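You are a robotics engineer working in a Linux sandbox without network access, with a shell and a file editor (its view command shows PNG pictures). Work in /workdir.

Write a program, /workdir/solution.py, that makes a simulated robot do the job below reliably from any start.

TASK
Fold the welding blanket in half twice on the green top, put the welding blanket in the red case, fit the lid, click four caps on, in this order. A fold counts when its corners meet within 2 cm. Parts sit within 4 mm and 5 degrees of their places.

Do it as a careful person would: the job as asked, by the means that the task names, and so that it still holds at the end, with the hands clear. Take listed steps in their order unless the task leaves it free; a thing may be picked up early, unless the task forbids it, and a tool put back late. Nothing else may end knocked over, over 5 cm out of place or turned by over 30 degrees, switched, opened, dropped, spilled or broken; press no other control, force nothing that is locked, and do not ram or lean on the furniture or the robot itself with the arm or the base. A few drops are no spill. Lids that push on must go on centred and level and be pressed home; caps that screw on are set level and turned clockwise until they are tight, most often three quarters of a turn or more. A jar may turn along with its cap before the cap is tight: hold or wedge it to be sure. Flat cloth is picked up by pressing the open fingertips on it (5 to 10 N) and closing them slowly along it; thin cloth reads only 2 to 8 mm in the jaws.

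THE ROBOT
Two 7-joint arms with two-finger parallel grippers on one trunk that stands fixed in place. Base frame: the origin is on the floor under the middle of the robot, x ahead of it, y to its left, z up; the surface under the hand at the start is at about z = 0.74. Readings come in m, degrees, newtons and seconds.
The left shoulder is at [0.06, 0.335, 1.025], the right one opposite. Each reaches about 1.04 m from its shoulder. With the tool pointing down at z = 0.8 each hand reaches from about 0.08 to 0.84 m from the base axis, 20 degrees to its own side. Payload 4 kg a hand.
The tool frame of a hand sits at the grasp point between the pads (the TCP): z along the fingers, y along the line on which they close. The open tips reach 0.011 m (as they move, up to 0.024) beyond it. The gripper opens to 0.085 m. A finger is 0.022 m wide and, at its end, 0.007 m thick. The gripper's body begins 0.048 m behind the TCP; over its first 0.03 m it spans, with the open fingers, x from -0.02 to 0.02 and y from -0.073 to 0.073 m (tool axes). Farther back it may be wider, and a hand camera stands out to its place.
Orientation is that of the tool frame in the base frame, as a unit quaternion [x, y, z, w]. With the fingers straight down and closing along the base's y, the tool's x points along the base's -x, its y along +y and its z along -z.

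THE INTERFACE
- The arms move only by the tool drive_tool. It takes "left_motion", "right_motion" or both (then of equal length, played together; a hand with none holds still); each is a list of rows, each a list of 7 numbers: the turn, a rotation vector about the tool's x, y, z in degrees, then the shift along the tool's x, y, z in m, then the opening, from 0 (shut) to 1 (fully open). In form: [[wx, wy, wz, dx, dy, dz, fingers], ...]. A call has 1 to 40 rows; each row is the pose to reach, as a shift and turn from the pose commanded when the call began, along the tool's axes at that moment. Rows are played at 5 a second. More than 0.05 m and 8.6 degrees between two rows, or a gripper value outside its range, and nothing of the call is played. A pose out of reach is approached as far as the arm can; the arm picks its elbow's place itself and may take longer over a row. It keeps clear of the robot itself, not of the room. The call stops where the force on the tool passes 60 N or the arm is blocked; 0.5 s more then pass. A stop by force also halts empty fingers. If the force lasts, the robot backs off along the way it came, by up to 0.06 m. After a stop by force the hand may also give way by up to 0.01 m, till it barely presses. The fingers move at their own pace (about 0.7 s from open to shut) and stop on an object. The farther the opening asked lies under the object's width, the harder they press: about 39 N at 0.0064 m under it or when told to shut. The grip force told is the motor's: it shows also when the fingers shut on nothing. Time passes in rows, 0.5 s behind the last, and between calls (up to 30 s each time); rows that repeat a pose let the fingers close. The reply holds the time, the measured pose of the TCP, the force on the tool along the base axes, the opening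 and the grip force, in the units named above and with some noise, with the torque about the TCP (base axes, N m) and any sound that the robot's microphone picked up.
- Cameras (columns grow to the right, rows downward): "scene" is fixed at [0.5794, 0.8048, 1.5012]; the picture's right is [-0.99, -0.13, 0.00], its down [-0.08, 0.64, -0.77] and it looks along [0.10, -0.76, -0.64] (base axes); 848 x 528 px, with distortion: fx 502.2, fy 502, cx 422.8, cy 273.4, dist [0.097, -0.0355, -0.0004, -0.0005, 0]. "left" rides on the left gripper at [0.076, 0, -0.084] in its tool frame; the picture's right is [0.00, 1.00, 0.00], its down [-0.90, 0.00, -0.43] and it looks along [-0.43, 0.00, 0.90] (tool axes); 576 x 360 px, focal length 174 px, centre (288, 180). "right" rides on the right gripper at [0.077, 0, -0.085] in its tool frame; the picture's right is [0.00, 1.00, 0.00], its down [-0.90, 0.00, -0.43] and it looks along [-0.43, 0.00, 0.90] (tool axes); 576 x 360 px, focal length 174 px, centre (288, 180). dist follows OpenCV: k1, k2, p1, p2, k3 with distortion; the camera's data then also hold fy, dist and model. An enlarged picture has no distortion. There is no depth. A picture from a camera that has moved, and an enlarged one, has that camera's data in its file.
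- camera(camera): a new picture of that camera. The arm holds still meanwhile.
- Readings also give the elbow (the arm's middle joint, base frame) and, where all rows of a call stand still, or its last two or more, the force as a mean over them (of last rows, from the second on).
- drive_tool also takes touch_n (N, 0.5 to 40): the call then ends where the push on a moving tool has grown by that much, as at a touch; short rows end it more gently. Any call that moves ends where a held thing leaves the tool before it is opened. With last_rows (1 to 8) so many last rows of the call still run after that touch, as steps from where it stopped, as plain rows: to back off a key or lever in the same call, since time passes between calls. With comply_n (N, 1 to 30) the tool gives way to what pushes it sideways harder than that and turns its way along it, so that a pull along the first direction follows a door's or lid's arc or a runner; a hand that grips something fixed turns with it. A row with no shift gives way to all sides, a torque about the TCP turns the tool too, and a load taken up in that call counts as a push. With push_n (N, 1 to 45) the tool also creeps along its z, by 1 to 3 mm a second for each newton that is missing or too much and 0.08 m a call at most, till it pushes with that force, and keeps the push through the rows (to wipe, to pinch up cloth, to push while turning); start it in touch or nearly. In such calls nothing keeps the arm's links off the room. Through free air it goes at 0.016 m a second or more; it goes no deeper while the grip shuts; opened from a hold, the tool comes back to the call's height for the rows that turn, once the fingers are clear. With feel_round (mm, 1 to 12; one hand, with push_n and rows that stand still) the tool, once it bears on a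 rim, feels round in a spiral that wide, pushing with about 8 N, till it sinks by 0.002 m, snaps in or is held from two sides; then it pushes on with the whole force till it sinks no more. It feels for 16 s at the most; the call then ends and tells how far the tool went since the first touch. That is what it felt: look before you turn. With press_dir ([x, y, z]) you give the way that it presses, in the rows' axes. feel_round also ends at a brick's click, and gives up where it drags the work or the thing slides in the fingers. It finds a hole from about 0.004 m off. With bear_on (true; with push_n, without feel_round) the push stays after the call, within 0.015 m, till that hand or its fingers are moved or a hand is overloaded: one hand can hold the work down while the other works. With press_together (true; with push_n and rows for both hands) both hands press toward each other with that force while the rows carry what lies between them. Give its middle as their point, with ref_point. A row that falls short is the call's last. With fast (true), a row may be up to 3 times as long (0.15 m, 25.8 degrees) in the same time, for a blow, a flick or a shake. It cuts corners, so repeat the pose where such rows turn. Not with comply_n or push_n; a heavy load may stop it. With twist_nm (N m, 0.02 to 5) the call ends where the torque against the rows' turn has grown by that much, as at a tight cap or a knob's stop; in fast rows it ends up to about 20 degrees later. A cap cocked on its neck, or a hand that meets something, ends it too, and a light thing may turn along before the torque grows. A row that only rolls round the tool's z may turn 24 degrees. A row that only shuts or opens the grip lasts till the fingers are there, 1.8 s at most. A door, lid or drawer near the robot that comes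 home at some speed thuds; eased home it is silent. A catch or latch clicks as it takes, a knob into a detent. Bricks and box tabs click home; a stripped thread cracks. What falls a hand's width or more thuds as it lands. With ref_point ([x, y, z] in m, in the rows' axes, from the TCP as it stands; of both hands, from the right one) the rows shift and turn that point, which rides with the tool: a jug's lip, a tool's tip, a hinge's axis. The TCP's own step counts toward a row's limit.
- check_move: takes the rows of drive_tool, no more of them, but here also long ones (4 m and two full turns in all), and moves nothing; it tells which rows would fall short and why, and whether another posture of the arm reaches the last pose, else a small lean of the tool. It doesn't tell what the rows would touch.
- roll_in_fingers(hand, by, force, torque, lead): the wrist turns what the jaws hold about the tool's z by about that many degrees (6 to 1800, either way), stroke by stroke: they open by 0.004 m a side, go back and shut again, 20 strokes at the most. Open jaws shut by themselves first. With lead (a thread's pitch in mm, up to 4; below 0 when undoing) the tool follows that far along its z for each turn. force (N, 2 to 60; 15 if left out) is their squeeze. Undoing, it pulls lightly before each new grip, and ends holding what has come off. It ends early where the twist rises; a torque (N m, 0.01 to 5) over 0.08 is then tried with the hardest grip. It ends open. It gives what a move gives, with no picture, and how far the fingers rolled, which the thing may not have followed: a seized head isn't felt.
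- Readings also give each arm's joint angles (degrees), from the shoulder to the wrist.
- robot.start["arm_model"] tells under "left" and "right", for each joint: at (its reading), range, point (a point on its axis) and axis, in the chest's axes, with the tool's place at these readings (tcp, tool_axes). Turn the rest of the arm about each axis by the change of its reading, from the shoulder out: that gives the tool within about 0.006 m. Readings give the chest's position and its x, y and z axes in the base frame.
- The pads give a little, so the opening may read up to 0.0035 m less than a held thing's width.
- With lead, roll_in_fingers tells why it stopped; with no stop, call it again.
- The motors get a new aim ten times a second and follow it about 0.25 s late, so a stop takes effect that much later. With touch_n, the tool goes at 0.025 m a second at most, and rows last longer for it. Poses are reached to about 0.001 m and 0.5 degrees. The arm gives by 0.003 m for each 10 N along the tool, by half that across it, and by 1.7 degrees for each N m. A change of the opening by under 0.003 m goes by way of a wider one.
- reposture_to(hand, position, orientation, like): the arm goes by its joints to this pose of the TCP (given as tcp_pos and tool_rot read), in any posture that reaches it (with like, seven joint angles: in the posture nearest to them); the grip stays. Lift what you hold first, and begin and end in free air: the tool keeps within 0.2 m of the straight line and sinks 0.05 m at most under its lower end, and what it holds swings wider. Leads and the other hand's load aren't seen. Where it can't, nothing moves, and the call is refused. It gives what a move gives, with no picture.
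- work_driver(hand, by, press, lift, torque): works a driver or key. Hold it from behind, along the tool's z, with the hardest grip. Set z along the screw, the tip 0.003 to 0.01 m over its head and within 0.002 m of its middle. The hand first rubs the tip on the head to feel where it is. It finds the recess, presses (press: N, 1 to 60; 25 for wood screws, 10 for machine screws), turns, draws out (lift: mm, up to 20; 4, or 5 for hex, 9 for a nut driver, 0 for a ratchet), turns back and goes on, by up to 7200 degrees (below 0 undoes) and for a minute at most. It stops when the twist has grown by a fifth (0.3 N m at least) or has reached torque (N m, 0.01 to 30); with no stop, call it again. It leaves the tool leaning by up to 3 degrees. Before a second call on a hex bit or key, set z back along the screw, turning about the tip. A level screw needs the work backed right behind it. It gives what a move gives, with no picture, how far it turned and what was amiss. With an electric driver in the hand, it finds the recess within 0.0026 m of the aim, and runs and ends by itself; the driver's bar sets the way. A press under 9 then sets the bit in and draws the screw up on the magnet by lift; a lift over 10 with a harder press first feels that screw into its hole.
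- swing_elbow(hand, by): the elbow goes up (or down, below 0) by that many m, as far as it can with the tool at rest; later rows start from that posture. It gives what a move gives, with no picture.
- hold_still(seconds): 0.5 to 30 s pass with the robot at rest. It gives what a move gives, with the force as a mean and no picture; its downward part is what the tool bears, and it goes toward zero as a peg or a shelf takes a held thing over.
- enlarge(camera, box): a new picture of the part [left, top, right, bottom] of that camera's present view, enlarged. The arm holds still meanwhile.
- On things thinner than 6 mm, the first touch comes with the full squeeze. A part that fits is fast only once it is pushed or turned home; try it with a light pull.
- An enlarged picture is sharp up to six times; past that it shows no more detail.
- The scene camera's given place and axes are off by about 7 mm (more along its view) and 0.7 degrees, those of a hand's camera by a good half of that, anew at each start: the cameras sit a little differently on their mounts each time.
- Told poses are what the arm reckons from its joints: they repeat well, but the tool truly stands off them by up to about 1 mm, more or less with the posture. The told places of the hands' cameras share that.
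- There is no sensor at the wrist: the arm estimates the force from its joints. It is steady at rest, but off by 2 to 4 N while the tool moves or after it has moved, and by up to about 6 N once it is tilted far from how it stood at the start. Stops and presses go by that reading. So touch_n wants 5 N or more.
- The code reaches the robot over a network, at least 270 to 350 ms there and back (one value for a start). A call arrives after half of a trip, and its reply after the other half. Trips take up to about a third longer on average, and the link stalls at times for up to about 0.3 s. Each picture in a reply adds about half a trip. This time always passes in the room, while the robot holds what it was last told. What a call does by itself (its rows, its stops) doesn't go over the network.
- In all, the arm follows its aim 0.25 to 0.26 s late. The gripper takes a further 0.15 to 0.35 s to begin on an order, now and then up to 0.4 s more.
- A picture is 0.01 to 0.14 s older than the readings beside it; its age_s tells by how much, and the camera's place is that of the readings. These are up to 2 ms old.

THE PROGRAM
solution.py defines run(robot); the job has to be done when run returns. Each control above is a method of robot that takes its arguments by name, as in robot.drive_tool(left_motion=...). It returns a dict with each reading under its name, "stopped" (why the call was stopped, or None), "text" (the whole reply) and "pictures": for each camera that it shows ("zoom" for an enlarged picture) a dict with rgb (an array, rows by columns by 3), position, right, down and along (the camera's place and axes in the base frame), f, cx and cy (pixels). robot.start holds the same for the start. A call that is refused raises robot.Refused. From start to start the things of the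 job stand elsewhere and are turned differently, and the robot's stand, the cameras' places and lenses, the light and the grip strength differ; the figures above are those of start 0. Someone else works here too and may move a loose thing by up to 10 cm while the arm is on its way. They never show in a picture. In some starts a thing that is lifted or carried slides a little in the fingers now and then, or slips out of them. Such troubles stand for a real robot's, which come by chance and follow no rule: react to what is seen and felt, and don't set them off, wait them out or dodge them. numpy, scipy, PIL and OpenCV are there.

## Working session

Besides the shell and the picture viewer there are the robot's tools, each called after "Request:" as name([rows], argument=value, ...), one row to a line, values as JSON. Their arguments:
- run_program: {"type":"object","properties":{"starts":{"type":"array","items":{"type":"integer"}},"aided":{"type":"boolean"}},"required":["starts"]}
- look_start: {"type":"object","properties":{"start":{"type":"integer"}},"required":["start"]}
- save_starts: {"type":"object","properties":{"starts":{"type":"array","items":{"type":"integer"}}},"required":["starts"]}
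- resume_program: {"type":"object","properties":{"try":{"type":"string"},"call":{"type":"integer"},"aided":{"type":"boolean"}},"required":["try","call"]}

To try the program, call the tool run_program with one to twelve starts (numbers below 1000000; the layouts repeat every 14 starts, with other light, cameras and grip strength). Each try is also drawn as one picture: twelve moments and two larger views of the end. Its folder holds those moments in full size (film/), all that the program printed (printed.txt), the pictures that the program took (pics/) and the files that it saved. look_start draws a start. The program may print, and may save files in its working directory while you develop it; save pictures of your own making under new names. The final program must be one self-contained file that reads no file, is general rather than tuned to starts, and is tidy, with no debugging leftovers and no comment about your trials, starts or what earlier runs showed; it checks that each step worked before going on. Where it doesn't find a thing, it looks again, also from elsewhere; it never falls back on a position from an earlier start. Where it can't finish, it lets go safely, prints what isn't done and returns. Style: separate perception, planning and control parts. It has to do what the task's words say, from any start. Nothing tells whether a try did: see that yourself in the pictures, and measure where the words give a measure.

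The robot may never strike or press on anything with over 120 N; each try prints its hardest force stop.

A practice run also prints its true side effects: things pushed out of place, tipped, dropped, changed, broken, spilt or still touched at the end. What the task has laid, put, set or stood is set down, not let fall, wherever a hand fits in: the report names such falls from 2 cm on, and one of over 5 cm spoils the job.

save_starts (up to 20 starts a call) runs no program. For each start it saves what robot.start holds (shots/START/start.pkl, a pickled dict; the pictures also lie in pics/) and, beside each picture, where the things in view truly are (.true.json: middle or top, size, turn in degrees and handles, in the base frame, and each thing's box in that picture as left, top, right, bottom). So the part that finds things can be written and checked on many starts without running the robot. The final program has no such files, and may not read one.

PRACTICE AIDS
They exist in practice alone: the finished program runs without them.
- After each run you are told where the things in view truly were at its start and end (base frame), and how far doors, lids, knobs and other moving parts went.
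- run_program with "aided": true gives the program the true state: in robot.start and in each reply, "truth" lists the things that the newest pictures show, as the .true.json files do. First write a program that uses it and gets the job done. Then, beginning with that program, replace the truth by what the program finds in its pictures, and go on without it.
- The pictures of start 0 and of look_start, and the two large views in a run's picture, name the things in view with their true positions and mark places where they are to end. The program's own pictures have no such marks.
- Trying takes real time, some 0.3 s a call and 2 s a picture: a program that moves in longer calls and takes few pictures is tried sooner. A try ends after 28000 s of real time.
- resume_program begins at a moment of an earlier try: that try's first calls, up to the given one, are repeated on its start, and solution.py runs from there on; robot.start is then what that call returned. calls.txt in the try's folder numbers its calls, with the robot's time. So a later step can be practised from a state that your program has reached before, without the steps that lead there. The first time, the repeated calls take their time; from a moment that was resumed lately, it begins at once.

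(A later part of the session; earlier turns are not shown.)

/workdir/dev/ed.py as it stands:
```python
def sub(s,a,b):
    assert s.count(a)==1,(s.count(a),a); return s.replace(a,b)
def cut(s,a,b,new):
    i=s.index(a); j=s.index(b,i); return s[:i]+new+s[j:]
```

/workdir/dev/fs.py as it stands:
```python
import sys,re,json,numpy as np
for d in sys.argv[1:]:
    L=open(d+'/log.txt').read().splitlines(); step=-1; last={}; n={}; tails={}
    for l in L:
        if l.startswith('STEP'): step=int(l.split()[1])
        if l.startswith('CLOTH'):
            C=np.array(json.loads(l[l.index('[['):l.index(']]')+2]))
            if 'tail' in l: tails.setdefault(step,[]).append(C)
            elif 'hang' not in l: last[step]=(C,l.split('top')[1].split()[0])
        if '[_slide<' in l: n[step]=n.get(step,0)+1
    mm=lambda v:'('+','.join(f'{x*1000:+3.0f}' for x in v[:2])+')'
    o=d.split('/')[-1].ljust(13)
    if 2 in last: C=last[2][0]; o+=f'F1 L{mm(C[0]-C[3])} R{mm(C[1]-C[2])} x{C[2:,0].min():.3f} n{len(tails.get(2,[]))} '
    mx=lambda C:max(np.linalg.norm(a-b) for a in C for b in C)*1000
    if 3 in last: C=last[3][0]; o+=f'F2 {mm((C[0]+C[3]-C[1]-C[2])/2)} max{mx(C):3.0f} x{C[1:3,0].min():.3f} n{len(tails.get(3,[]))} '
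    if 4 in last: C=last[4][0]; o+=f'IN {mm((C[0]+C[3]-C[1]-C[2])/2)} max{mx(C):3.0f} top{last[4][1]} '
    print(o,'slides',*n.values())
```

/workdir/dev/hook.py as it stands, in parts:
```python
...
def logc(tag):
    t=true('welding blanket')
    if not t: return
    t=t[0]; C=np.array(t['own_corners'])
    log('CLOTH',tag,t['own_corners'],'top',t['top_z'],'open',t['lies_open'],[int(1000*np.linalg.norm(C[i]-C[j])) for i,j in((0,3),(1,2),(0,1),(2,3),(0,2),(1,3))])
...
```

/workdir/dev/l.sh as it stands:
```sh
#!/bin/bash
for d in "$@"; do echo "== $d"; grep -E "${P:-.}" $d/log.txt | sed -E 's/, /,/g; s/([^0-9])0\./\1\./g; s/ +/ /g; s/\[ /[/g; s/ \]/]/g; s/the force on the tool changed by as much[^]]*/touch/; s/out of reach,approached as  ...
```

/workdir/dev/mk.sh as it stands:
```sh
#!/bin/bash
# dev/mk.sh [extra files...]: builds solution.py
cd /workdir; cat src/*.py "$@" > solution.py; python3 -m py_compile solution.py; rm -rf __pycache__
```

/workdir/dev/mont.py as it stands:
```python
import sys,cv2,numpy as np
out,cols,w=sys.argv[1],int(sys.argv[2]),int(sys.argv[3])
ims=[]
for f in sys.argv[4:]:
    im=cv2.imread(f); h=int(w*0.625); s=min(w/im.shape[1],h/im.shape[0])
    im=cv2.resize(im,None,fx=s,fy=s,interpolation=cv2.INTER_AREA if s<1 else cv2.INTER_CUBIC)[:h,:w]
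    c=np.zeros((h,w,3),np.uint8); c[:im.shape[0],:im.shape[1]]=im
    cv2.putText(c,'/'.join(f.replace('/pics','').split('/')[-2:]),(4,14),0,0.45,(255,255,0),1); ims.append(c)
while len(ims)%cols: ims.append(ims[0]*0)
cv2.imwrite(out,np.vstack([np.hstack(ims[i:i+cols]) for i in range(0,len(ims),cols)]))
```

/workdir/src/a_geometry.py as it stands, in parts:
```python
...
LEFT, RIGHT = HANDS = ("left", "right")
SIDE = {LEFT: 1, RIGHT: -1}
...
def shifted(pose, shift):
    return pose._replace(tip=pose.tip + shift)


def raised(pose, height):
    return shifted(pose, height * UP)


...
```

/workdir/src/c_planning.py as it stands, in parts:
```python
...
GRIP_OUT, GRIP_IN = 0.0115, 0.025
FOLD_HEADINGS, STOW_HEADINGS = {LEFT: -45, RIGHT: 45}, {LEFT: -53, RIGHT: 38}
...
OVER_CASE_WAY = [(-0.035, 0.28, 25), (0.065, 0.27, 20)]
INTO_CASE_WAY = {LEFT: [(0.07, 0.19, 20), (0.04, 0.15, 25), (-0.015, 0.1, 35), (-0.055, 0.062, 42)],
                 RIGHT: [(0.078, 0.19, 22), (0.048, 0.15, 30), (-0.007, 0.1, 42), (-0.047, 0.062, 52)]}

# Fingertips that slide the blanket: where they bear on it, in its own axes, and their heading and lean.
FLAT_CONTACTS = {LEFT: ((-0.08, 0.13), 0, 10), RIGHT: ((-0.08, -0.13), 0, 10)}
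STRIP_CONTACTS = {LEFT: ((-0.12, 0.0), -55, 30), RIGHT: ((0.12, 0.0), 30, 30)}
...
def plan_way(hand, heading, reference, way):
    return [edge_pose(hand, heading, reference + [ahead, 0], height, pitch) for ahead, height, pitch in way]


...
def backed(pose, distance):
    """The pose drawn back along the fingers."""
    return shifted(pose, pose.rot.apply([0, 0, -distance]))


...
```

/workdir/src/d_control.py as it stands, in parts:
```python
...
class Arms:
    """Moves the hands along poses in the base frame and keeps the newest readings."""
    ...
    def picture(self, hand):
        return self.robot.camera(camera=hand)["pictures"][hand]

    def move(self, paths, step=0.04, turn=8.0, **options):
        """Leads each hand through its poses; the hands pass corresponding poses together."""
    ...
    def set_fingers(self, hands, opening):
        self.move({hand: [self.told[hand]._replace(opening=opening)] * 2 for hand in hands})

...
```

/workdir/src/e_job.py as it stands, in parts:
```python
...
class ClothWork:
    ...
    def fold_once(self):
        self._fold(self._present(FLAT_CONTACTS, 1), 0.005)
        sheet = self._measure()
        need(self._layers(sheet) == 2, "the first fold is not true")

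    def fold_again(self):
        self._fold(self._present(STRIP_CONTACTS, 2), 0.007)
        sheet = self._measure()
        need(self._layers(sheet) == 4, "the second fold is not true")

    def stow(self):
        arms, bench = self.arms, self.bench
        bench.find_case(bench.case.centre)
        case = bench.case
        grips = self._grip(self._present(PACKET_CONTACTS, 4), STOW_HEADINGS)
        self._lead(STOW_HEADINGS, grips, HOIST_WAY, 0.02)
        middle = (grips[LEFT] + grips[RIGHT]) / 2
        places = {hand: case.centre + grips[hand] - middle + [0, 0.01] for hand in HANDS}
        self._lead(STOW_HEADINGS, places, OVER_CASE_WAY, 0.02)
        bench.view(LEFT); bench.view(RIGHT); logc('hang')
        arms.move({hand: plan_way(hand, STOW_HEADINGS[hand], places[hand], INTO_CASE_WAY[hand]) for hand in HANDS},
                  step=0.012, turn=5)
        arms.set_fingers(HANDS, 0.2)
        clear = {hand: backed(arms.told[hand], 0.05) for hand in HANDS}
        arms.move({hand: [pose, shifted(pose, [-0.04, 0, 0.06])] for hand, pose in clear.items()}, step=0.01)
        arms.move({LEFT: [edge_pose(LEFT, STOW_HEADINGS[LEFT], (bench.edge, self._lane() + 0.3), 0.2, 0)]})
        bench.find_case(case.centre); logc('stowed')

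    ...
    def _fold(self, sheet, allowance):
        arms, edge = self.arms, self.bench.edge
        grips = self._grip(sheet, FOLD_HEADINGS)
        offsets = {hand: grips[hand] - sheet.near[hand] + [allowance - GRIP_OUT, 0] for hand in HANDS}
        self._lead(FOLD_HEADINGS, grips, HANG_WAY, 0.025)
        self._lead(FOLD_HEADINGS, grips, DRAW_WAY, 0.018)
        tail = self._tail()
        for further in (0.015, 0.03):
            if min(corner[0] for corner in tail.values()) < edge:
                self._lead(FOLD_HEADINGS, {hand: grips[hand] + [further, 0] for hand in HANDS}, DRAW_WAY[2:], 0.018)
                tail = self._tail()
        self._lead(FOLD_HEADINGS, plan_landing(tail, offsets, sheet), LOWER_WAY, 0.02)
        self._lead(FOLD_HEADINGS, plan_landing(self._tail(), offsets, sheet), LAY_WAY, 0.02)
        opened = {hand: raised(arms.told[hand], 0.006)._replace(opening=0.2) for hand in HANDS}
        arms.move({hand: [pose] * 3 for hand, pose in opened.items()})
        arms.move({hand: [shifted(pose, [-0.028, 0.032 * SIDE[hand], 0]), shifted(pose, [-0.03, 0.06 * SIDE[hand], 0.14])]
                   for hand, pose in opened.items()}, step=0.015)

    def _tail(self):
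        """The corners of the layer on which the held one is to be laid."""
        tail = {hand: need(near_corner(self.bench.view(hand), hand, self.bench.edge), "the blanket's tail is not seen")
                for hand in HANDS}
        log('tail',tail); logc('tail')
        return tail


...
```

```bash
cd /workdir && python3 - <<'E'
exec(open('dev/ed.py').read())
s=open('src/e_job.py').read()
s=cut(s,"        opened = {hand: raised(arms.told[hand], 0.006)","    def _tail(self)",'''        self._leave_fold()

    def _leave_fold(self):
        """Slackens the held side, so that it does not spring, and draws the fingers out from under it."""
        arms = self.arms
        arms.move({hand: [shifted(arms.told[hand], [0, -0.0045 * SIDE[hand], 0])] for hand in HANDS}, step=0.002)
        arms.move({hand: [raised(arms.told[hand], 0.007)._replace(opening=0.17)] * 3 for hand in HANDS})
        arms.move({hand: [shifted(arms.told[hand], [ahead, aside * SIDE[hand], up]) for ahead, aside, up in LEAVE_WAY]
                   for hand in HANDS}, step=0.012)

''')
s=sub(s,"[allowance - GRIP_OUT, 0]","[allowance[hand] - GRIP_OUT, 0]")
s=sub(s,"FLAT_CONTACTS, 1), 0.005)","FLAT_CONTACTS, 1), {LEFT: 0.007, RIGHT: 0.002})")
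s=sub(s,"STRIP_CONTACTS, 2), 0.007)","STRIP_CONTACTS, 2), {LEFT: 0.007, RIGHT: 0.005})")
open('src/e_job.py','w').write(s)
s=open('src/c_planning.py').read()
s=sub(s,"\n# Fingertips that slide","""# The way out of a fold: ahead, outward and up.
LEAVE_WAY = [(-0.038, 0.008, 0.0), (-0.04, 0.03, 0.01), (-0.03, 0.06, 0.14)]

# Fingertips that slide""")
open('src/c_planning.py','w').write(s)
E
echo "MAXTRY=6" > /tmp/x.py; dev/mk.sh dev/hook.py /tmp/x.py
```

```text
(no output)
```

Request:
run_program(starts=[2,3,12,7], aided=true)

```text
start 2: the program ran to its end; ended at 614 s after 264 calls; force stops 0; side effects: none; picture: runs/037_start2/film.png
truly, at the start (base frame, m): welding blanket middle [0.723, -0.067, 0.741], its own corners [[0.513, 0.132, 0.741], [0.529, -0.269, 0.741], [0.926, -0.259, 0.741], [0.91, 0.141, 0.741]], 100% lying open; green top top [0.87, -0.05, 0.74], turned -90.0 degrees; blanket case top [0.715, -0.435, 0.744], turned -90.0 degrees; case lid middle [0.76, 0.354, 0.758], turned -6.0 degrees; black cap middle [0.563, 0.335, 0.748], turned 173.0 degrees; black cap middle [0.553, 0.262, 0.748], turned 1.0 degrees; black cap middle [0.534, 0.177, 0.748], turned -104.0 degrees; black cap middle [0.559, 0.464, 0.748], turned -56.0 degrees; red case middle [0.715, -0.435, 0.773], turned -90.0 degrees
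truly, at the end (base frame, m): green top top [0.87, -0.05, 0.74], turned -90.0 degrees; blanket case top [0.715, -0.435, 0.744], turned -90.0 degrees; case lid middle [0.716, -0.436, 0.81], turned -90.0 degrees; black cap middle [0.575, -0.375, 0.804], turned 115.0 degrees; black cap middle [0.855, -0.375, 0.804], turned -53.0 degrees; black cap middle [0.855, -0.495, 0.806], turned -161.0 degrees; black cap middle [0.575, -0.495, 0.806], turned -154.0 degrees; red case middle [0.715, -0.435, 0.773], turned -90.0 degrees
Trying to fit the lid: the load slipped from the fingers.
Trying to click the caps on: the cap is not in the fingers.
The job is done.

start 3: the program ran to its end; ended at 613 s after 246 calls; force stops 0; side effects: none; picture: runs/037_start3/film.png
truly, at the start (base frame, m): welding blanket middle [0.76, 0.0, 0.741], its own corners [[0.55, 0.2, 0.741], [0.563, -0.201, 0.741], [0.961, -0.194, 0.741], [0.948, 0.207, 0.741]], 100% lying open; green top top [0.87, 0.0, 0.74], turned -90.0 degrees; blanket case top [0.715, -0.385, 0.744], turned -90.0 degrees; case lid middle [0.761, 0.382, 0.758], turned -86.0 degrees; black cap middle [0.566, 0.231, 0.748], turned 158.0 degrees; black cap middle [0.544, 0.284, 0.748], turned 124.0 degrees; black cap middle [0.531, 0.501, 0.748], turned 142.0 degrees; black cap middle [0.568, 0.396, 0.748], turned -152.0 degrees; red case middle [0.715, -0.385, 0.773], turned -90.0 degrees
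truly, at the end (base frame, m): green top top [0.87, 0.0, 0.74], turned -90.0 degrees; blanket case top [0.714, -0.386, 0.744], turned -90.0 degrees; case lid middle [0.714, -0.386, 0.81], turned -91.0 degrees; black cap middle [0.854, -0.326, 0.804], turned 108.0 degrees; black cap middle [0.854, -0.446, 0.804], turned 65.0 degrees; black cap middle [0.574, -0.446, 0.804], turned 42.0 degrees; black cap middle [0.574, -0.326, 0.804], turned 139.0 degrees; red case middle [0.714, -0.386, 0.773], turned -90.0 degrees
The job is done.

start 12: the program ran to its end; ended at 834 s after 341 calls; force stops 0; side effects: blanket cap on the floor; picture: runs/037_start12/film.png
truly, at the start (base frame, m): welding blanket middle [0.767, -0.128, 0.741], its own corners [[0.558, 0.073, 0.741], [0.571, -0.329, 0.741], [0.969, -0.322, 0.741], [0.956, 0.079, 0.741]], 100% lying open; green top top [0.87, -0.1, 0.74], turned -90.0 degrees; blanket case top [0.715, -0.485, 0.744], turned -90.0 degrees; case lid middle [0.774, 0.3, 0.758], turned -90.0 degrees; black cap middle [0.547, 0.131, 0.748], turned -64.0 degrees; black cap middle [0.671, 0.117, 0.748], turned 170.0 degrees; black cap middle [0.567, 0.279, 0.748], turned -137.0 degrees; black cap middle [0.585, 0.427, 0.748], turned 105.0 degrees
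truly, at the end (base frame, m): green top top [0.87, -0.1, 0.74], turned -90.0 degrees; blanket case top [0.715, -0.485, 0.744], turned -90.0 degrees; case lid middle [0.716, -0.486, 0.81], turned -90.0 degrees; black cap middle [0.855, -0.545, 0.804], turned -121.0 degrees; black cap middle [0.855, -0.425, 0.804], turned 134.0 degrees; black cap middle [0.575, -0.545, 0.804], turned 13.0 degrees; red case middle [0.715, -0.485, 0.773], turned -90.0 degrees
Trying to make room for folding: the cap is not in the fingers.
Trying to click the caps on: the load slipped from the fingers.
Trying to click the caps on: no cap could be picked up.
Trying to click the caps on: no cap could be picked up.
Trying to click the caps on: no cap could be picked up.
Trying to click the caps on: no cap could be picked up.
Trying to click the caps on: no cap could be picked up.
Not done: click the caps on.

start 7: the program ran to its end; ended at 586 s after 253 calls; force stops 0; side effects: none; picture: runs/037_start7/film.png
truly, at the start (base frame, m): welding blanket middle [0.776, 0.008, 0.741], its own corners [[0.571, 0.213, 0.741], [0.576, -0.189, 0.741], [0.974, -0.19, 0.741], [0.969, 0.211, 0.744]], 100% lying open; green top top [0.87, 0.0, 0.74], turned -90.0 degrees; blanket case top [0.715, -0.385, 0.744], turned -90.0 degrees; case lid middle [0.778, 0.442, 0.758], turned 169.0 degrees; black cap middle [0.568, 0.316, 0.748], turned -48.0 degrees; black cap middle [0.572, 0.364, 0.748], turned 37.0 degrees; black cap middle [0.613, 0.228, 0.748], turned -64.0 degrees; black cap middle [0.558, 0.452, 0.748], turned -134.0 degrees; red case middle [0.715, -0.385, 0.773], turned -90.0 degrees
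truly, at the end (base frame, m): green top top [0.87, 0.0, 0.74], turned -90.0 degrees; blanket case top [0.715, -0.385, 0.744], turned -90.0 degrees; case lid middle [0.716, -0.386, 0.81], turned -90.0 degrees; black cap middle [0.855, -0.445, 0.804], turned -169.0 degrees; black cap middle [0.575, -0.325, 0.804], turned -34.0 degrees; black cap middle [0.855, -0.325, 0.804], turned -109.0 degrees; black cap middle [0.575, -0.445, 0.804], turned 142.0 degrees; red case middle [0.715, -0.385, 0.773], turned -90.0 degrees
The job is done.
```

```bash
cd /workdir; python3 dev/fs.py runs/037_*; P="PRINT|STEP|REFUSED" dev/l.sh runs/037_* | tr '\n' ';' | sed 's/==/\n==/g'
```

```text
037_start12  F1 L( -5, -4) R( +2, +2) x0.534 n3 F2 ( -7, +1) max 12 x0.529 n3 IN ( +9, -1) max 13 top0.781  slides 1 1 1
037_start2   F1 L( -3, -2) R( +4, +3) x0.536 n3 F2 ( -7, +6) max 15 x0.531 n2 IN ( +4, +4) max 10 top0.772  slides 1 1 1
037_start3   F1 L( -2, -3) R( +2, +1) x0.527 n3 F2 ( -7, -1) max 12 x0.534 n2 IN ( +8, -2) max 22 top0.772  slides 1 1 1
037_start7   F1 L( -2, -3) R( +1, +1) x0.531 n3 F2 ( -7, -6) max 14 x0.531 n2 IN (+15, -9) max 21 top0.77  slides 1 1 1

== runs/037_start12;STEP 0 find the things after call 0;STEP 1 make room for folding after call 28;PRINT Trying to make room for folding: the cap is not in the fingers.;STEP 1 make room for folding after call 34;STEP 2 fold the blanket in half after call 34;STEP 3 fold it in half again after call 71;STEP 4 put it in the case after call 108;STEP 5 fit the lid after call 142;STEP 6 click the caps on after call 173;PRINT Trying to click the caps on: the load slipped from the fingers.;STEP 6 click the caps on after call 211;PRINT Trying to click the caps on: no cap could be picked up.;STEP 6 click the caps on after call 262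;PRINT Trying to click the caps on: no cap could be picked up.;STEP 6 click the caps on after call 279;PRINT Trying to click the caps on: no cap could be picked up.;STEP 6 click the caps on after call 308;PRINT Trying to click the caps on: no cap could be picked up.;STEP 6 click the caps on after call 323;PRINT Trying to click the caps on: no cap could be picked up.;PRINT Not done: click the caps on.;
== runs/037_start2;STEP 0 find the things after call 0;STEP 1 make room for folding after call 28;STEP 2 fold the blanket in half after call 28;REFUSED _reposture<reposture<_grip it found no way there; nothing moved;STEP 3 fold it in half again after call 66;STEP 4 put it in the case after call 100;STEP 5 fit the lid after call 134;PRINT Trying to fit the lid: the load slipped from the fingers.;STEP 5 fit the lid after call 144;STEP 6 click the caps on after call 174;PRINT Trying to click the caps on: the cap is not in the fingers.;STEP 6 click the caps on after call 232;PRINT The job is done.;
== runs/037_start3;STEP 0 find the things after call 0;STEP 1 make room for folding after call 28;STEP 2 fold the blanket in half after call 28;STEP 3 fold it in half again after call 65;STEP 4 put it in the case after call 99;STEP 5 fit the lid after call 133;STEP 6 click the caps on after call 164;PRINT The job is done.;
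== runs/037_start7;STEP 0 find the things after call 0;STEP 1 make room for folding after call 28;STEP 2 fold the blanket in half after call 28;STEP 3 fold it in half again after call 65;STEP 4 put it in the case after call 99;STEP 5 fit the lid after call 133;STEP 6 click the caps on after call 163;PRINT The job is done.;
```

```bash
cd /workdir && awk '/STEP 6/{f=1} f' runs/037_start2/log.txt | grep -E "_click|above home|^stud|^after|PRINT" | sed -E 's/ J\[[^]]*\]//; s/ r=[0-9]+//' > /tmp/log.txt; W=330 dev/l.sh /tmp | grep -v "travel\|camera\|enlarge\|^stud\|^after\|_release"; awk '/^(19[5-9]|20[0-9]|21[0-2]) /' runs/037_start12/log.txt | sed -E 's/ J\[[^]]*\]//; s/ r=[0-9]+//' > /tmp/log.txt;  W=330 dev/l.sh /tmp
```

```text
== /tmp
184 [_click<fit<go] t=442.6 r [.8602 -.4949 .8187] F[-1.2,-.2,-1.0] w.0221 g44
185 [touch<_click<fit] t=445.1 r [.8601 -.4954 .8108] F[-1.2,.5,.7] w.0221 g44 !! ["stopped in row 8 (right hand): touch]
above home [-.0001 .0002 .011]
186 [press<_click<fit] t=449.8 r [.8586 -.4959 .8027] F[-2.1,1.4,1.8] w.0221 g44 !! ['the right tool went since the first touch: [-.0021,-.0006,-.008]','stopped in row 4 (right hand): it sank and bears again,or is held from two sides; the commanded pose is now the measured one']
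above home [-.0016 -.0003 .0029]
189 [_click<fit<go] t=453.9 r [.8377 -.4916 .8639] F[-.8,1.1,-1.4] w.0358 g0
200 [_click<fit<go] t=479.0 r [.8604 -.3753 .8183] F[-1.7,.9,-1.5] w.0218 g44
201 [touch<_click<fit] t=481.3 r [.8596 -.3754 .8117] F[-2.0,.8,-1.5] w.0218 g44 !! ["stopped in row 7 (right hand): touch]
above home [-.0004 -.0001 .012]
202 [press<_click<fit] t=485.3 r [.8584 -.3755 .8034] F[.3,2.0,1.8] w.0218 g44 !! ['the right tool went since the first touch: [-.0019,-.0004,-.0089]','heard: snap','stopped in row 4 (right hand): it sank and bears again,or is held from two sides; the commanded pose is now the measured one']
above home [-.0016 -.0002 .0036]
205 [_click<fit<go] t=489.8 r [.8368 -.374 .8654] F[-1.4,.6,-.7] w.0355 g0
PRINT Trying to click the caps on: the cap is not in the fingers.
241 [_click<fit<go] t=570.1 r [.5814 -.4961 .8198] F[-1.0,1.3,-.8] w.0218 g44
242 [touch<_click<fit] t=572.4 r [.58 -.4962 .8099] F[-1.5,1.5,.1] w.0218 g44 !! ["stopped in row 7 (right hand): touch]
above home [-.0001 -.0001 .0102]
243 [press<_click<fit] t=575.8 r [.5792 -.4962 .8023] F[-.8,1.7,1.2] w.0218 g44 !! ['the right tool went since the first touch: [-.0014,.0001,-.0075]','stopped in row 4 (right hand): it sank and bears again,or is held from two sides; the commanded pose is now the measured one']
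above home [-.0009 -. .0025]
246 [_click<fit<go] t=580.0 r [.5569 -.4894 .8642] F[.9,.3,-2.0] w.0355 g0
256 [_click<fit<go] t=598.8 r [.5802 -.3759 .8179] F[-1.1,.5,-.7] w.0221 g44
257 [touch<_click<fit] t=601.0 r [.5802 -.3756 .8103] F[-1.2,.9,.4] w.0221 g43 !! ["stopped in row 7 (right hand): touch]
above home [.0002 .0002 .0106]
258 [press<_click<fit] t=605.9 r [.5793 -.3753 .802] F[-1.6,.5,-1.0] w.0221 g44 !! ['the right tool went since the first touch: [-.0014,.0005,-.0084]','heard: snap','stopped in row 4 (right hand): it sank and bears again,or is held from two sides; the commanded pose is now the measured one']
above home [-.0008 .0005 .0022]
261 [_click<fit<go] t=610.2 r [.5565 -.3739 .8648] F[-.5,.7,-1.5] w.0358 g0
PRINT The job is done.
== /tmp
195 [travel<_click<fit] t=473.3 r [.8332 -.4246 .8637] F[1.2,2.3,.4] w.0216 g25
196 [picture<view<_click] camera right
197 [_click<fit<go] enlarge right
198 [_click<fit<go] t=475.9 r [.8591 -.4276 .8191] F[2.3,2.1,1.7] w.0216 g25
199 [touch<_click<fit] t=478.1 r [.8586 -.4274 .813] F[1.3,2.6,1.6] w.0216 g24 !! ["stopped in row 7 (right hand): touch]
200 [press<_click<fit] t=482.8 r [.8577 -.4267 .8004] F[1.6,-.1,1.5] w.0216 g25 !! ['the right tool went since the first touch: [-.0022,.0007,-.0125]','stopped in row 4 (right hand): it sank and bears again,or is held from two sides; the commanded pose is now the measured one']
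201 [set_fingers<_release<_click] t=484.4 r [.8576 -.4263 .7998] F[.9,.8,-.9] w.036 g0 !! ['heard: snap']
202 [shift<_release<_click] t=486.4 r [.8587 -.4264 .8241] F[.3,-.1,-1.0] w.036 g0
203 [_click<fit<go] t=487.8 r [.832 -.4237 .8642] F[.4,.9,.0] w.036 g0
204 [picture<view<_click] camera right
205 [travel<_take<_fetch] t=493.8 r [.5528 .2603 .8122] F[1.7,-.4,.5] w.036 g0
206 [picture<view<_take] camera right
207 [_take<_fetch<fit] t=495.8 r [.5701 .2803 .7694] F[.4,-.9,-.5] w.036 g0
208 [touch<_take<_fetch] t=497.8 r [.5702 .2801 .746] F[-.7,1.7,.3] w.036 g0
209 [set_fingers<_take<_fetch] t=499.6 r [.5699 .28 .7465] F[-.7,1.9,.5] w.0216 g25
210 [travel<_click<fit] t=506.9 r [.561 -.2018 .8594] F[2.8,-.9,-.3] w.0 g20 !! ['heard: thud,thud,thud,thud','stopped in row 33 (right hand): the held thing left the tool; the commanded pose is now the measured one']
211 [let_go] t=507.9 r [.5608 -.1986 .8706] F[1.5,.1,.6] w.0 g20
212 [travel<rest<make_way_for] t=511.4 r [.4531 -.5487 .9789] F[2.7,.9,-.3] w.0 g19
```

View /workdir/runs/037_start2/film.png

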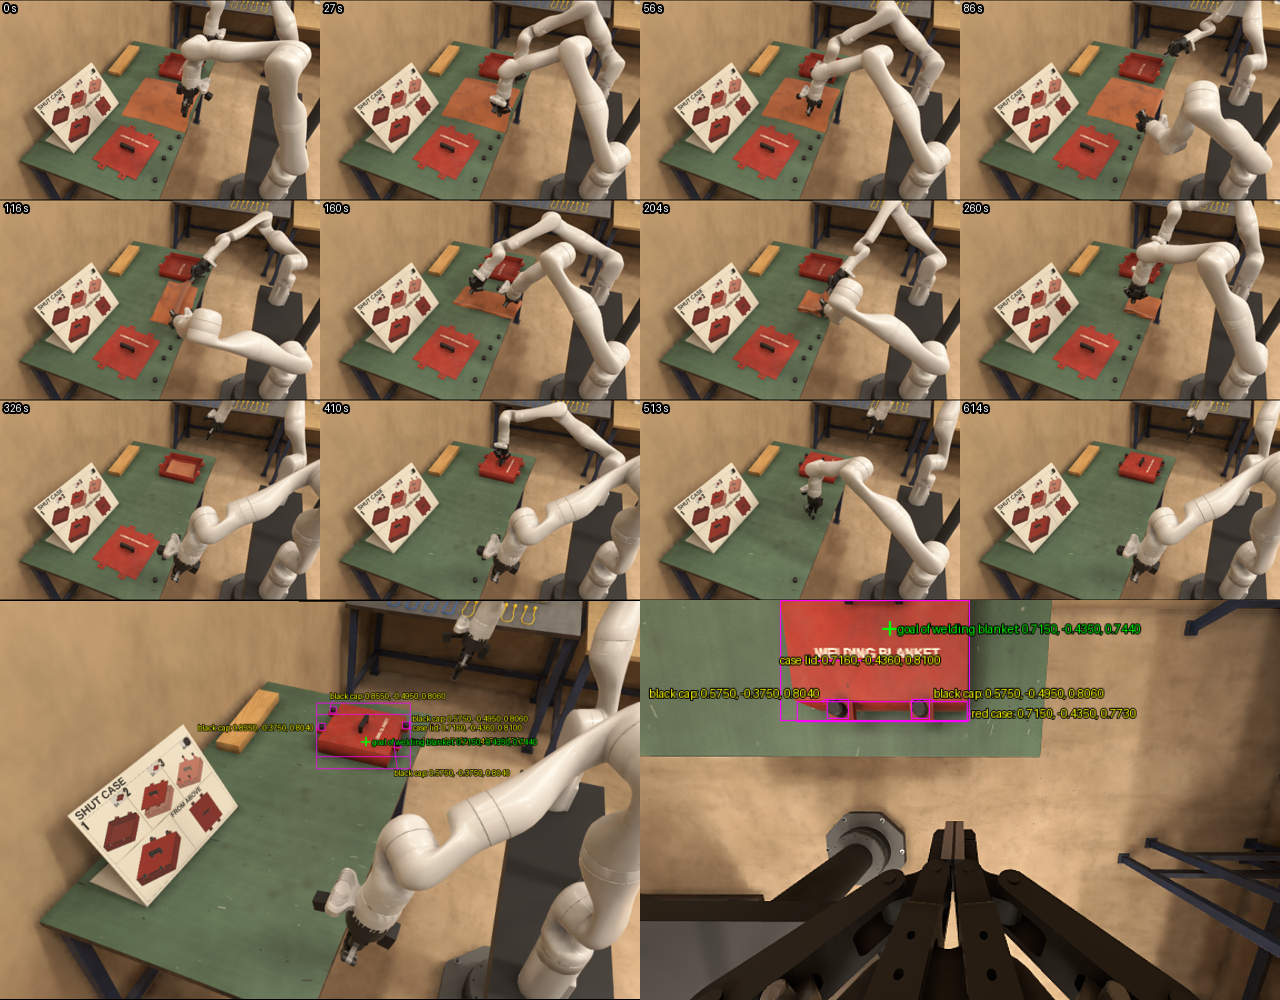

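```bash
cd /workdir && for s in 7 12; do awk '/STEP 4/{f=1} /STEP 5/{f=0} f' runs/037_start$s/log.txt | tail -17 | grep -v "camera\|find_case" | sed -E 's/ r=[0-9]+//' > /tmp/log.txt; W=250 dev/l.sh /tmp; done; grep -h "CLOTH stowed" runs/037_start[23]/log.txt
```

```text
== /tmp
119 [_grip<stow<go] t=282.9 l [.5003 .0528 .7425] F[-3.3,-2.2,8.9] w.0049 g29 J[-10,79,-17,132,45,-76,127] | r [.5008 -.0942 .7428] F[3.2,7.9,7.5] w.0049 g29 J[-13,89,-24,140,32,-93,140]
120 [_lead<_grip<stow] t=284.5 l [.5026 .054 .7909] F[-3.5,-5.2,-1.8] w.0041 g29 J[-13,60,-24,133,43,-52,102] | r [.5012 -.0944 .7909] F[1.7,10.5,-1.3] w.0041 g29 J[-15,61,-26,141,29,-59,112]
121 [_lead<stow<go] t=288.4 l [.6287 .0546 1.0205] F[-2.7,-5.4,-1.2] w.0041 g28 J[-38,66,-93,97,59,32,74] | r [.6281 -.0946 1.0204] F[1.8,9.7,-2.3] w.0041 g28 J[-37,38,-68,105,29,13,82]
122 [_lead<stow<go] t=294.2 l [.7785 -.3024 1.0098] F[-4.5,-3.0,.5] w.0041 g29 J[22,76,-81,26,60,41,90] | r [.7803 -.4504 1.0095] F[1.0,8.1,-1.8] w.0041 g29 J[-55,71,-85,58,30,57,128]
CLOTH hang [[.771,-.477,1.025],[.777,-.465,1.015],[.776,-.471,1.018],[.769,-.47,1.023]] top 1.025 open .08 [7,6,16,8,10,12]
125 [stow<go] t=300.7 l [.6592 -.3022 .8027] F[-1.6,-4.5,.4] w.0041 g29 J[14,86,-74,52,62,30,66] | r [.6681 -.4506 .8024] F[1.5,10.7,-1.8] w.0041 g29 J[-53,78,-70,60,32,69,117]
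126 [set_fingers<stow<go] t=302.7 l [.6594 -.3022 .8028] F[-3.8,.3,.6] w.0173 g0 J[14,86,-74,52,62,30,66] | r [.6679 -.4508 .8025] F[2.5,4.0,-.2] w.0173 g0 J[-53,78,-70,60,31,69,117]
127 [stow<go] t=306.1 l [.6117 -.2612 .8941] F[-3.1,.8,-.7] w.0173 g0 J[7,72,-71,69,62,29,52] | r [.6188 -.484 .9027] F[1.8,4.5,1.0] w.0173 g0 J[-60,68,-74,63,27,76,116]
128 [stow<go] t=309.9 l [.5105 .2782 .9412] F[-3.2,1.2,.4] w.0173 g0 J[-52,39,-20,128,97,-58,73]
129 [_reposture<reposture<travel] t=316.7 l [.5802 .5499 .9798] F[.3,-.1,-.6] w.0173 g0 J[-44,29,-27,81,9,58,17]
130 [travel<rest<make_way_for] t=318.7 l [.4503 .5503 .98] F[.5,.2,.0] w.0 g22 J[-60,14,-30,102,0,51,31]
131 [_reposture<reposture<travel] t=325.2 r [.5803 -.5143 .9522] F[.3,3.2,-.8] w.0173 g0 J[-46,27,-34,93,14,44,4]
CLOTH stowed [[.626,-.473,.749],[.61,-.46,.745],[.609,-.462,.747],[.623,-.467,.749]] top .77 open .26 [6,3,20,15,20,15]
== /tmp
128 [_grip<stow<go] t=293.9 l [.5013 -.0511 .743] F[1.3,-5.1,8.2] w.0052 g25 J[11,76,-18,127,27,-81,118] | r [.501 -.1919 .7425] F[.9,1.3,7.3] w.0052 g25 J[-34,85,-17,140,50,-78,139]
129 [_lead<_grip<stow] t=295.3 l [.5023 -.0504 .7916] F[.8,-8.4,.9] w.0044 g25 J[5,59,-24,128,26,-55,100] | r [.5022 -.1917 .7909] F[1.7,6.6,-2.2] w.0044 g26 J[-35,60,-25,140,46,-50,111]
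130 [_lead<stow<go] t=299.2 l [.6294 -.0489 1.0205] F[3.3,-9.2,-6.0] w.0044 g25 J[-22,53,-74,94,44,18,75] | r [.6301 -.1938 1.02] F[1.9,6.1,-7.6] w.0044 g25 J[-55,53,-87,104,49,27,76]
131 [_lead<stow<go] t=304.8 l [.7779 -.4041 1.0107] F[.4,-6.0,1.0] w.0044 g25 J[35,78,-55,19,50,19,93] | r [.7814 -.5471 1.011] F[.4,5.6,-2.3] w.0044 g25 J[-52,78,-98,36,41,76,135]
CLOTH hang [[.773,-.571,1.026],[.778,-.563,1.017],[.779,-.572,1.02],[.771,-.565,1.025]] top 1.026 open .07 [6,9,13,11,8,10]
134 [stow<go] t=311.4 l [.6594 -.4043 .8044] F[1.1,-6.2,.7] w.0044 g25 J[34,88,-64,20,35,38,85] | r [.6695 -.5467 .8028] F[1.0,5.1,.9] w.0044 g25 J[-53,86,-85,41,46,86,123]
135 [set_fingers<stow<go] t=313.5 l [.6596 -.4049 .8045] F[2.2,-1.0,-.7] w.0172 g0 J[34,88,-64,20,35,38,85] | r [.6698 -.547 .8024] F[1.7,-1.9,.3] w.0172 g0 J[-53,86,-85,40,46,87,123]
136 [stow<go] t=317.0 l [.6121 -.3631 .894] F[1.7,-.7,-.4] w.0172 g0 J[25,71,-55,49,36,29,67] | r [.6198 -.5813 .9025] F[2.5,1.4,-.9] w.0172 g0 J[-59,78,-88,42,42,95,121]
137 [stow<go] t=320.8 l [.5114 .1787 .9411] F[.8,-1.5,1.1] w.0172 g0 J[-34,37,-18,137,74,-57,86]
138 [_reposture<reposture<travel] t=327.6 l [.5792 .5502 .9799] F[.5,.7,-.5] w.0172 g0 J[-43,29,-26,81,8,58,18]
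139 [travel<rest<make_way_for] t=329.6 l [.4502 .5498 .9794] F[.1,1.4,-.3] w.0 g18 J[-58,14,-28,102,0,52,32]
140 [_reposture<reposture<travel] t=336.3 r [.5802 -.6113 .9523] F[1.4,-.3,-1.5] w.0172 g0 J[-49,30,-26,86,11,46,8]
CLOTH stowed [[.629,-.56,.75],[.618,-.556,.745],[.618,-.558,.747],[.626,-.556,.748]] top .781 open .24 [5,2,12,8,11,8]
CLOTH stowed [[0.638, -0.527, 0.751], [0.63, -0.525, 0.745], [0.632, -0.531, 0.746], [0.632, -0.522, 0.748]] top 0.772 open 0.26 [8, 6, 10, 9, 8, 4]
CLOTH stowed [[0.638, -0.477, 0.749], [0.618, -0.471, 0.745], [0.64, -0.474, 0.747], [0.636, -0.472, 0.748]] top 0.772 open 0.26 [5, 22, 21, 4, 4, 18]
```

```bash
cd /workdir && grep -n "CLOTH hang" -B1 runs/037_start*/log.txt | grep camera; cat > dev/e21.py <<'E'
def run(robot):
    A=Arms(robot)
    for h in HANDS: A.told[h]=A.told[h]._replace(opening=0.)
    def see(t):
        A.picture(RIGHT); logc(t)
    places={h:A.told[h].tip[:2]-[.065,0] for h in HANDS}
    W={LEFT: [(0.07, 0.24, 20), (0.07, 0.19, 20), (0.04, 0.15, 25), (-0.015, 0.1, 35), (-0.055, 0.064, 42), (-0.072, 0.062, 42)],
      RIGHT: [(0.095, 0.24, 20), (0.095, 0.19, 22), (0.06, 0.145, 30), (0.0, 0.088, 42), (-0.05, 0.047, 52), (-0.072, 0.042, 52)]}
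    ways={h:plan_way(h,STOW_HEADINGS[h],places[h]-[0,.003*SIDE[h]],W[h]) for h in HANDS}
    A.move({h:w[:2] for h,w in ways.items()},step=.012,turn=5); robot.enlarge(camera='scene',box=BOX)
    A.move({h:w[2:] for h,w in ways.items()},step=.012,turn=5); see('laid'); robot.enlarge(camera='scene',box=BOX)
    A.set_fingers(HANDS,.2); see('open')
    clear = {h: backed(A.told[h], 0.05) for h in HANDS}
    A.move({h:[p] for h,p in clear.items()},step=.01); see('backed')
    A.move({h:[shifted(p, [-0.04, 0, 0.06])] for h,p in clear.items()},step=.02); see('end'); robot.enlarge(camera='scene',box=BOX)
BOX=[390,90,550,190]
E
dev/mk.sh dev/e21.py dev/hook.py
```

```text
runs/037_start12/log.txt-176-133 [picture<view<stow] camera right
runs/037_start2/log.txt-164-125 [picture<view<stow] camera right
runs/037_start3/log.txt-162-124 [picture<view<stow] camera right
runs/037_start7/log.txt-162-124 [picture<view<stow] camera right
```

Request:
resume_program(try="037_start7", call=124, aided=true)

```text
start 7: the program ran to its end; ended at 312 s after 12 calls; force stops 0; side effects: none; picture: runs/038_start7/film.png
truly, at the start (base frame, m): welding blanket middle [0.776, 0.008, 0.741], its own corners [[0.571, 0.213, 0.741], [0.576, -0.189, 0.741], [0.974, -0.19, 0.741], [0.969, 0.211, 0.744]], 100% lying open; green top top [0.87, 0.0, 0.74], turned -90.0 degrees; blanket case top [0.715, -0.385, 0.744], turned -90.0 degrees; case lid middle [0.778, 0.442, 0.758], turned 169.0 degrees; black cap middle [0.568, 0.316, 0.748], turned -48.0 degrees; black cap middle [0.572, 0.364, 0.748], turned 37.0 degrees; black cap middle [0.613, 0.228, 0.748], turned -64.0 degrees; black cap middle [0.558, 0.452, 0.748], turned -134.0 degrees; red case middle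 [0.715, -0.385, 0.773], turned -90.0 degrees
truly, at the end (base frame, m): welding blanket middle [0.707, -0.374, 0.748], its own corners [[0.612, -0.47, 0.75], [0.615, -0.458, 0.745], [0.615, -0.463, 0.747], [0.61, -0.466, 0.749]], 26% lying open; green top top [0.87, 0.0, 0.74], turned -90.0 degrees; blanket case top [0.715, -0.385, 0.744], turned -90.0 degrees; case lid middle [0.778, 0.442, 0.758], turned 169.0 degrees; black cap middle [0.568, 0.316, 0.748], turned -48.0 degrees; black cap middle [0.572, 0.364, 0.748], turned 37.0 degrees; black cap middle [0.613, 0.228, 0.748], turned -64.0 degrees; black cap middle [0.558, 0.452, 0.748], turned -134.0 degrees; red case middle [0.715, -0.385, 0.773], turned -90.0 degrees
```

```bash
cd /workdir && P="CLOTH|t=" W=200 dev/l.sh runs/038_start7; python3 dev/mont.py /tmp/m.png 3 420 $(ls runs/038_start7/pics/*.png | tail -7)
```

```text
== runs/038_start7
1 [] t=297.7 r=431 l [.785 -.3036 .9311] F[-2.0,-2.7,.4] w.0041 g29 J[20,82,-80,32,64,33,87] | r [.8097 -.4487 .9307] F[1.2,8.0,-1.2] w.0041 g28 J[-50,77,-81,53,32,55,131]
3 [] t=303.1 r=449 l [.6444 -.3025 .8024] F[-2.5,-2.2,-1.4] w.0041 g28 J[14,84,-72,56,64,28,61] | r [.6433 -.449 .7844] F[2.7,7.5,.4] w.0041 g28 J[-56,78,-69,68,32,63,115]
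CLOTH laid [[.644,-.475,.802],[.643,-.463,.791],[.644,-.47,.793],[.642,-.468,.802]] top .817 open .24 [7,7,16,9,10,12]
6 [set_fingers] t=305.6 r=458 l [.6446 -.3017 .8032] F[-2.1,1.5,-.2] w.0173 g0 J[14,84,-72,56,64,28,60] | r [.6434 -.4515 .7847] F[2.1,5.2,-1.3] w.0173 g0 J[-56,77,-69,68,32,64,115]
CLOTH open [[.612,-.47,.75],[.615,-.458,.745],[.615,-.463,.747],[.61,-.466,.749]] top .773 open .26 [4,5,13,6,8,10]
8 [] t=308.5 r=460 l [.634 -.2663 .8359] F[-2.3,1.0,.1] w.0173 g0 J[9,79,-70,65,63,27,56] | r [.6341 -.4802 .8246] F[1.9,3.9,-.2] w.0173 g0 J[-59,75,-70,65,30,69,117]
CLOTH backed [[.612,-.47,.75],[.615,-.458,.745],[.615,-.463,.747],[.61,-.466,.749]] top .773 open .26 [4,5,13,6,8,10]
10 [] t=310.6 r=461 l [.5926 -.2671 .896] F[-2.9,.2,-.1] w.0173 g0 J[8,70,-69,73,64,26,46] | r [.5938 -.4803 .8844] F[2.3,4.5,.5] w.0173 g0 J[-64,69,-74,71,29,71,114]
CLOTH end [[.612,-.47,.75],[.615,-.458,.745],[.615,-.463,.747],[.61,-.466,.749]] top .773 open .26 [4,5,13,6,8,10]
```

View /tmp/m.png

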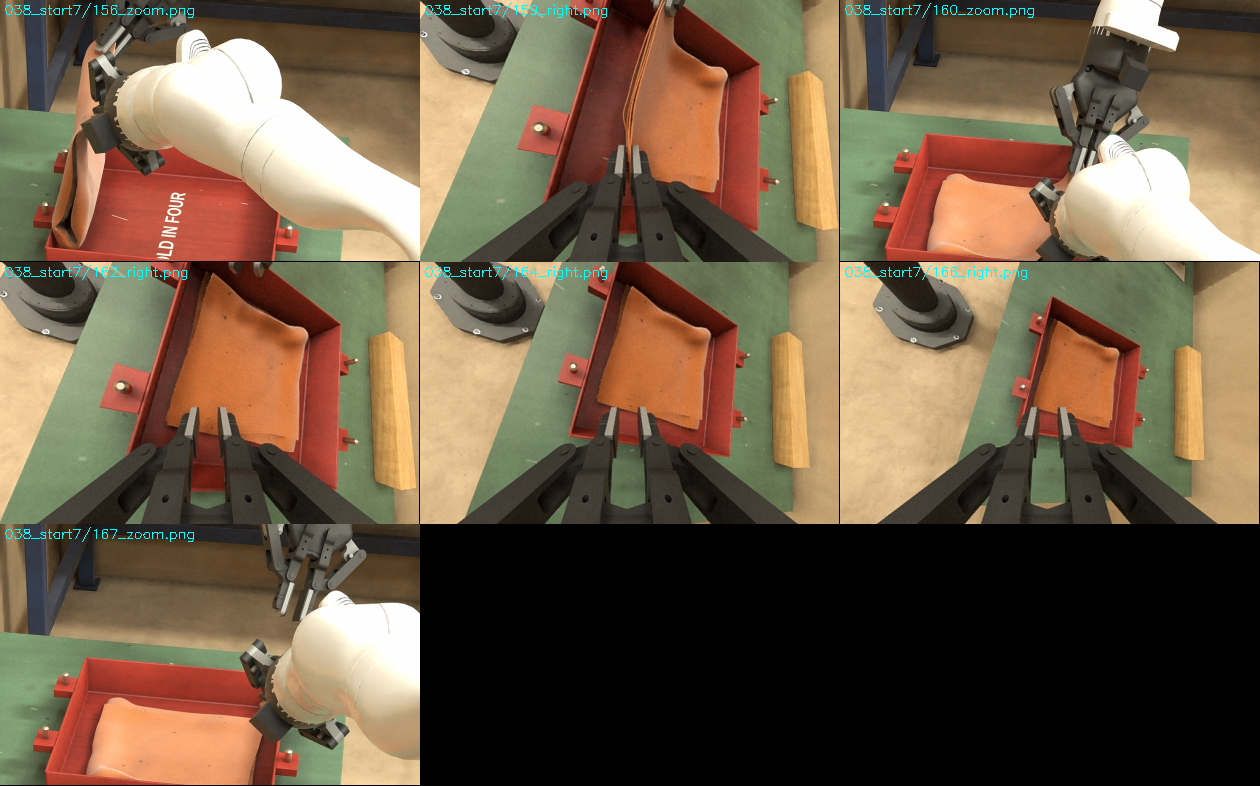

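```bash
cd /workdir && python3 - <<'E'
exec(open('dev/ed.py').read())
s=open('src/c_planning.py').read()
s=cut(s,"INTO_CASE_WAY =","# The way out of a fold",'''INTO_CASE_WAY = {
    LEFT: [(0.07, 0.22, 20), (0.07, 0.19, 20), (0.04, 0.15, 25), (-0.015, 0.1, 35), (-0.055, 0.064, 42), (-0.072, 0.062, 42)],
    RIGHT: [(0.074, 0.22, 20), (0.093, 0.19, 22), (0.06, 0.145, 30), (0.0, 0.088, 42), (-0.05, 0.047, 52), (-0.072, 0.042, 52)]}
''')
open('src/c_planning.py','w').write(s)
s=open('src/e_job.py').read()
s=sub(s,"{LEFT: 0.007, RIGHT: 0.005}","{LEFT: 0.01, RIGHT: 0.009}")
s=sub(s,"{LEFT: 0.007, RIGHT: 0.002}","{LEFT: 0.009, RIGHT: 0.0}")
s=sub(s,"- middle + [0, 0.01] for","- middle + [0, 0.008 - 0.003 * SIDE[hand]] for")
open('src/e_job.py','w').write(s)
E
ls runs/037_start2/pics/*.png | tail -22 | xargs -n1 basename | tr '\n' ' '; python3 dev/mont.py /tmp/m.png 2 576 $(ls runs/037_start2/pics/*.png | tail -8 )
```

```text
198_right.png 203_right.png 211_right.png 213_right.png 220_right.png 221_zoom.png 228_right.png 230_right.png 237_right.png 238_zoom.png 246_right.png 249_left.png 259_left.png 270_right.png 276_right.png 281_right.png 282_zoom.png 290_right.png 292_right.png 297_right.png 298_zoom.png 306_right.png 
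```

View /tmp/m.png

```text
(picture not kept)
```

```bash
cd /workdir && grep -n "INTO_CASE_WAY =" -A3 src/c_planning.py | cut -c1-150; grep -n "CONTACTS, [12])" src/e_job.py; ls runs | tail -3; python3 dev/mont.py /tmp/m.png 4 300 $(ls runs/037_start{3,7,12,2}/pics/*zoom.png)
```

```text
25:INTO_CASE_WAY = {
26-    LEFT: [(0.07, 0.22, 20), (0.07, 0.19, 20), (0.04, 0.15, 25), (-0.015, 0.1, 35), (-0.055, 0.064, 42), (-0.072, 0.062, 42)],
27-    RIGHT: [(0.074, 0.22, 20), (0.093, 0.19, 22), (0.06, 0.145, 30), (0.0, 0.088, 42), (-0.05, 0.047, 52), (-0.072, 0.042, 52)]}
28-# The way out of a fold: ahead, outward and up.
140:        self._fold(self._present(FLAT_CONTACTS, 1), {LEFT: 0.009, RIGHT: 0.0})
145:        self._fold(self._present(STRIP_CONTACTS, 2), {LEFT: 0.01, RIGHT: 0.009})
037_start3
037_start7
038_start7
```

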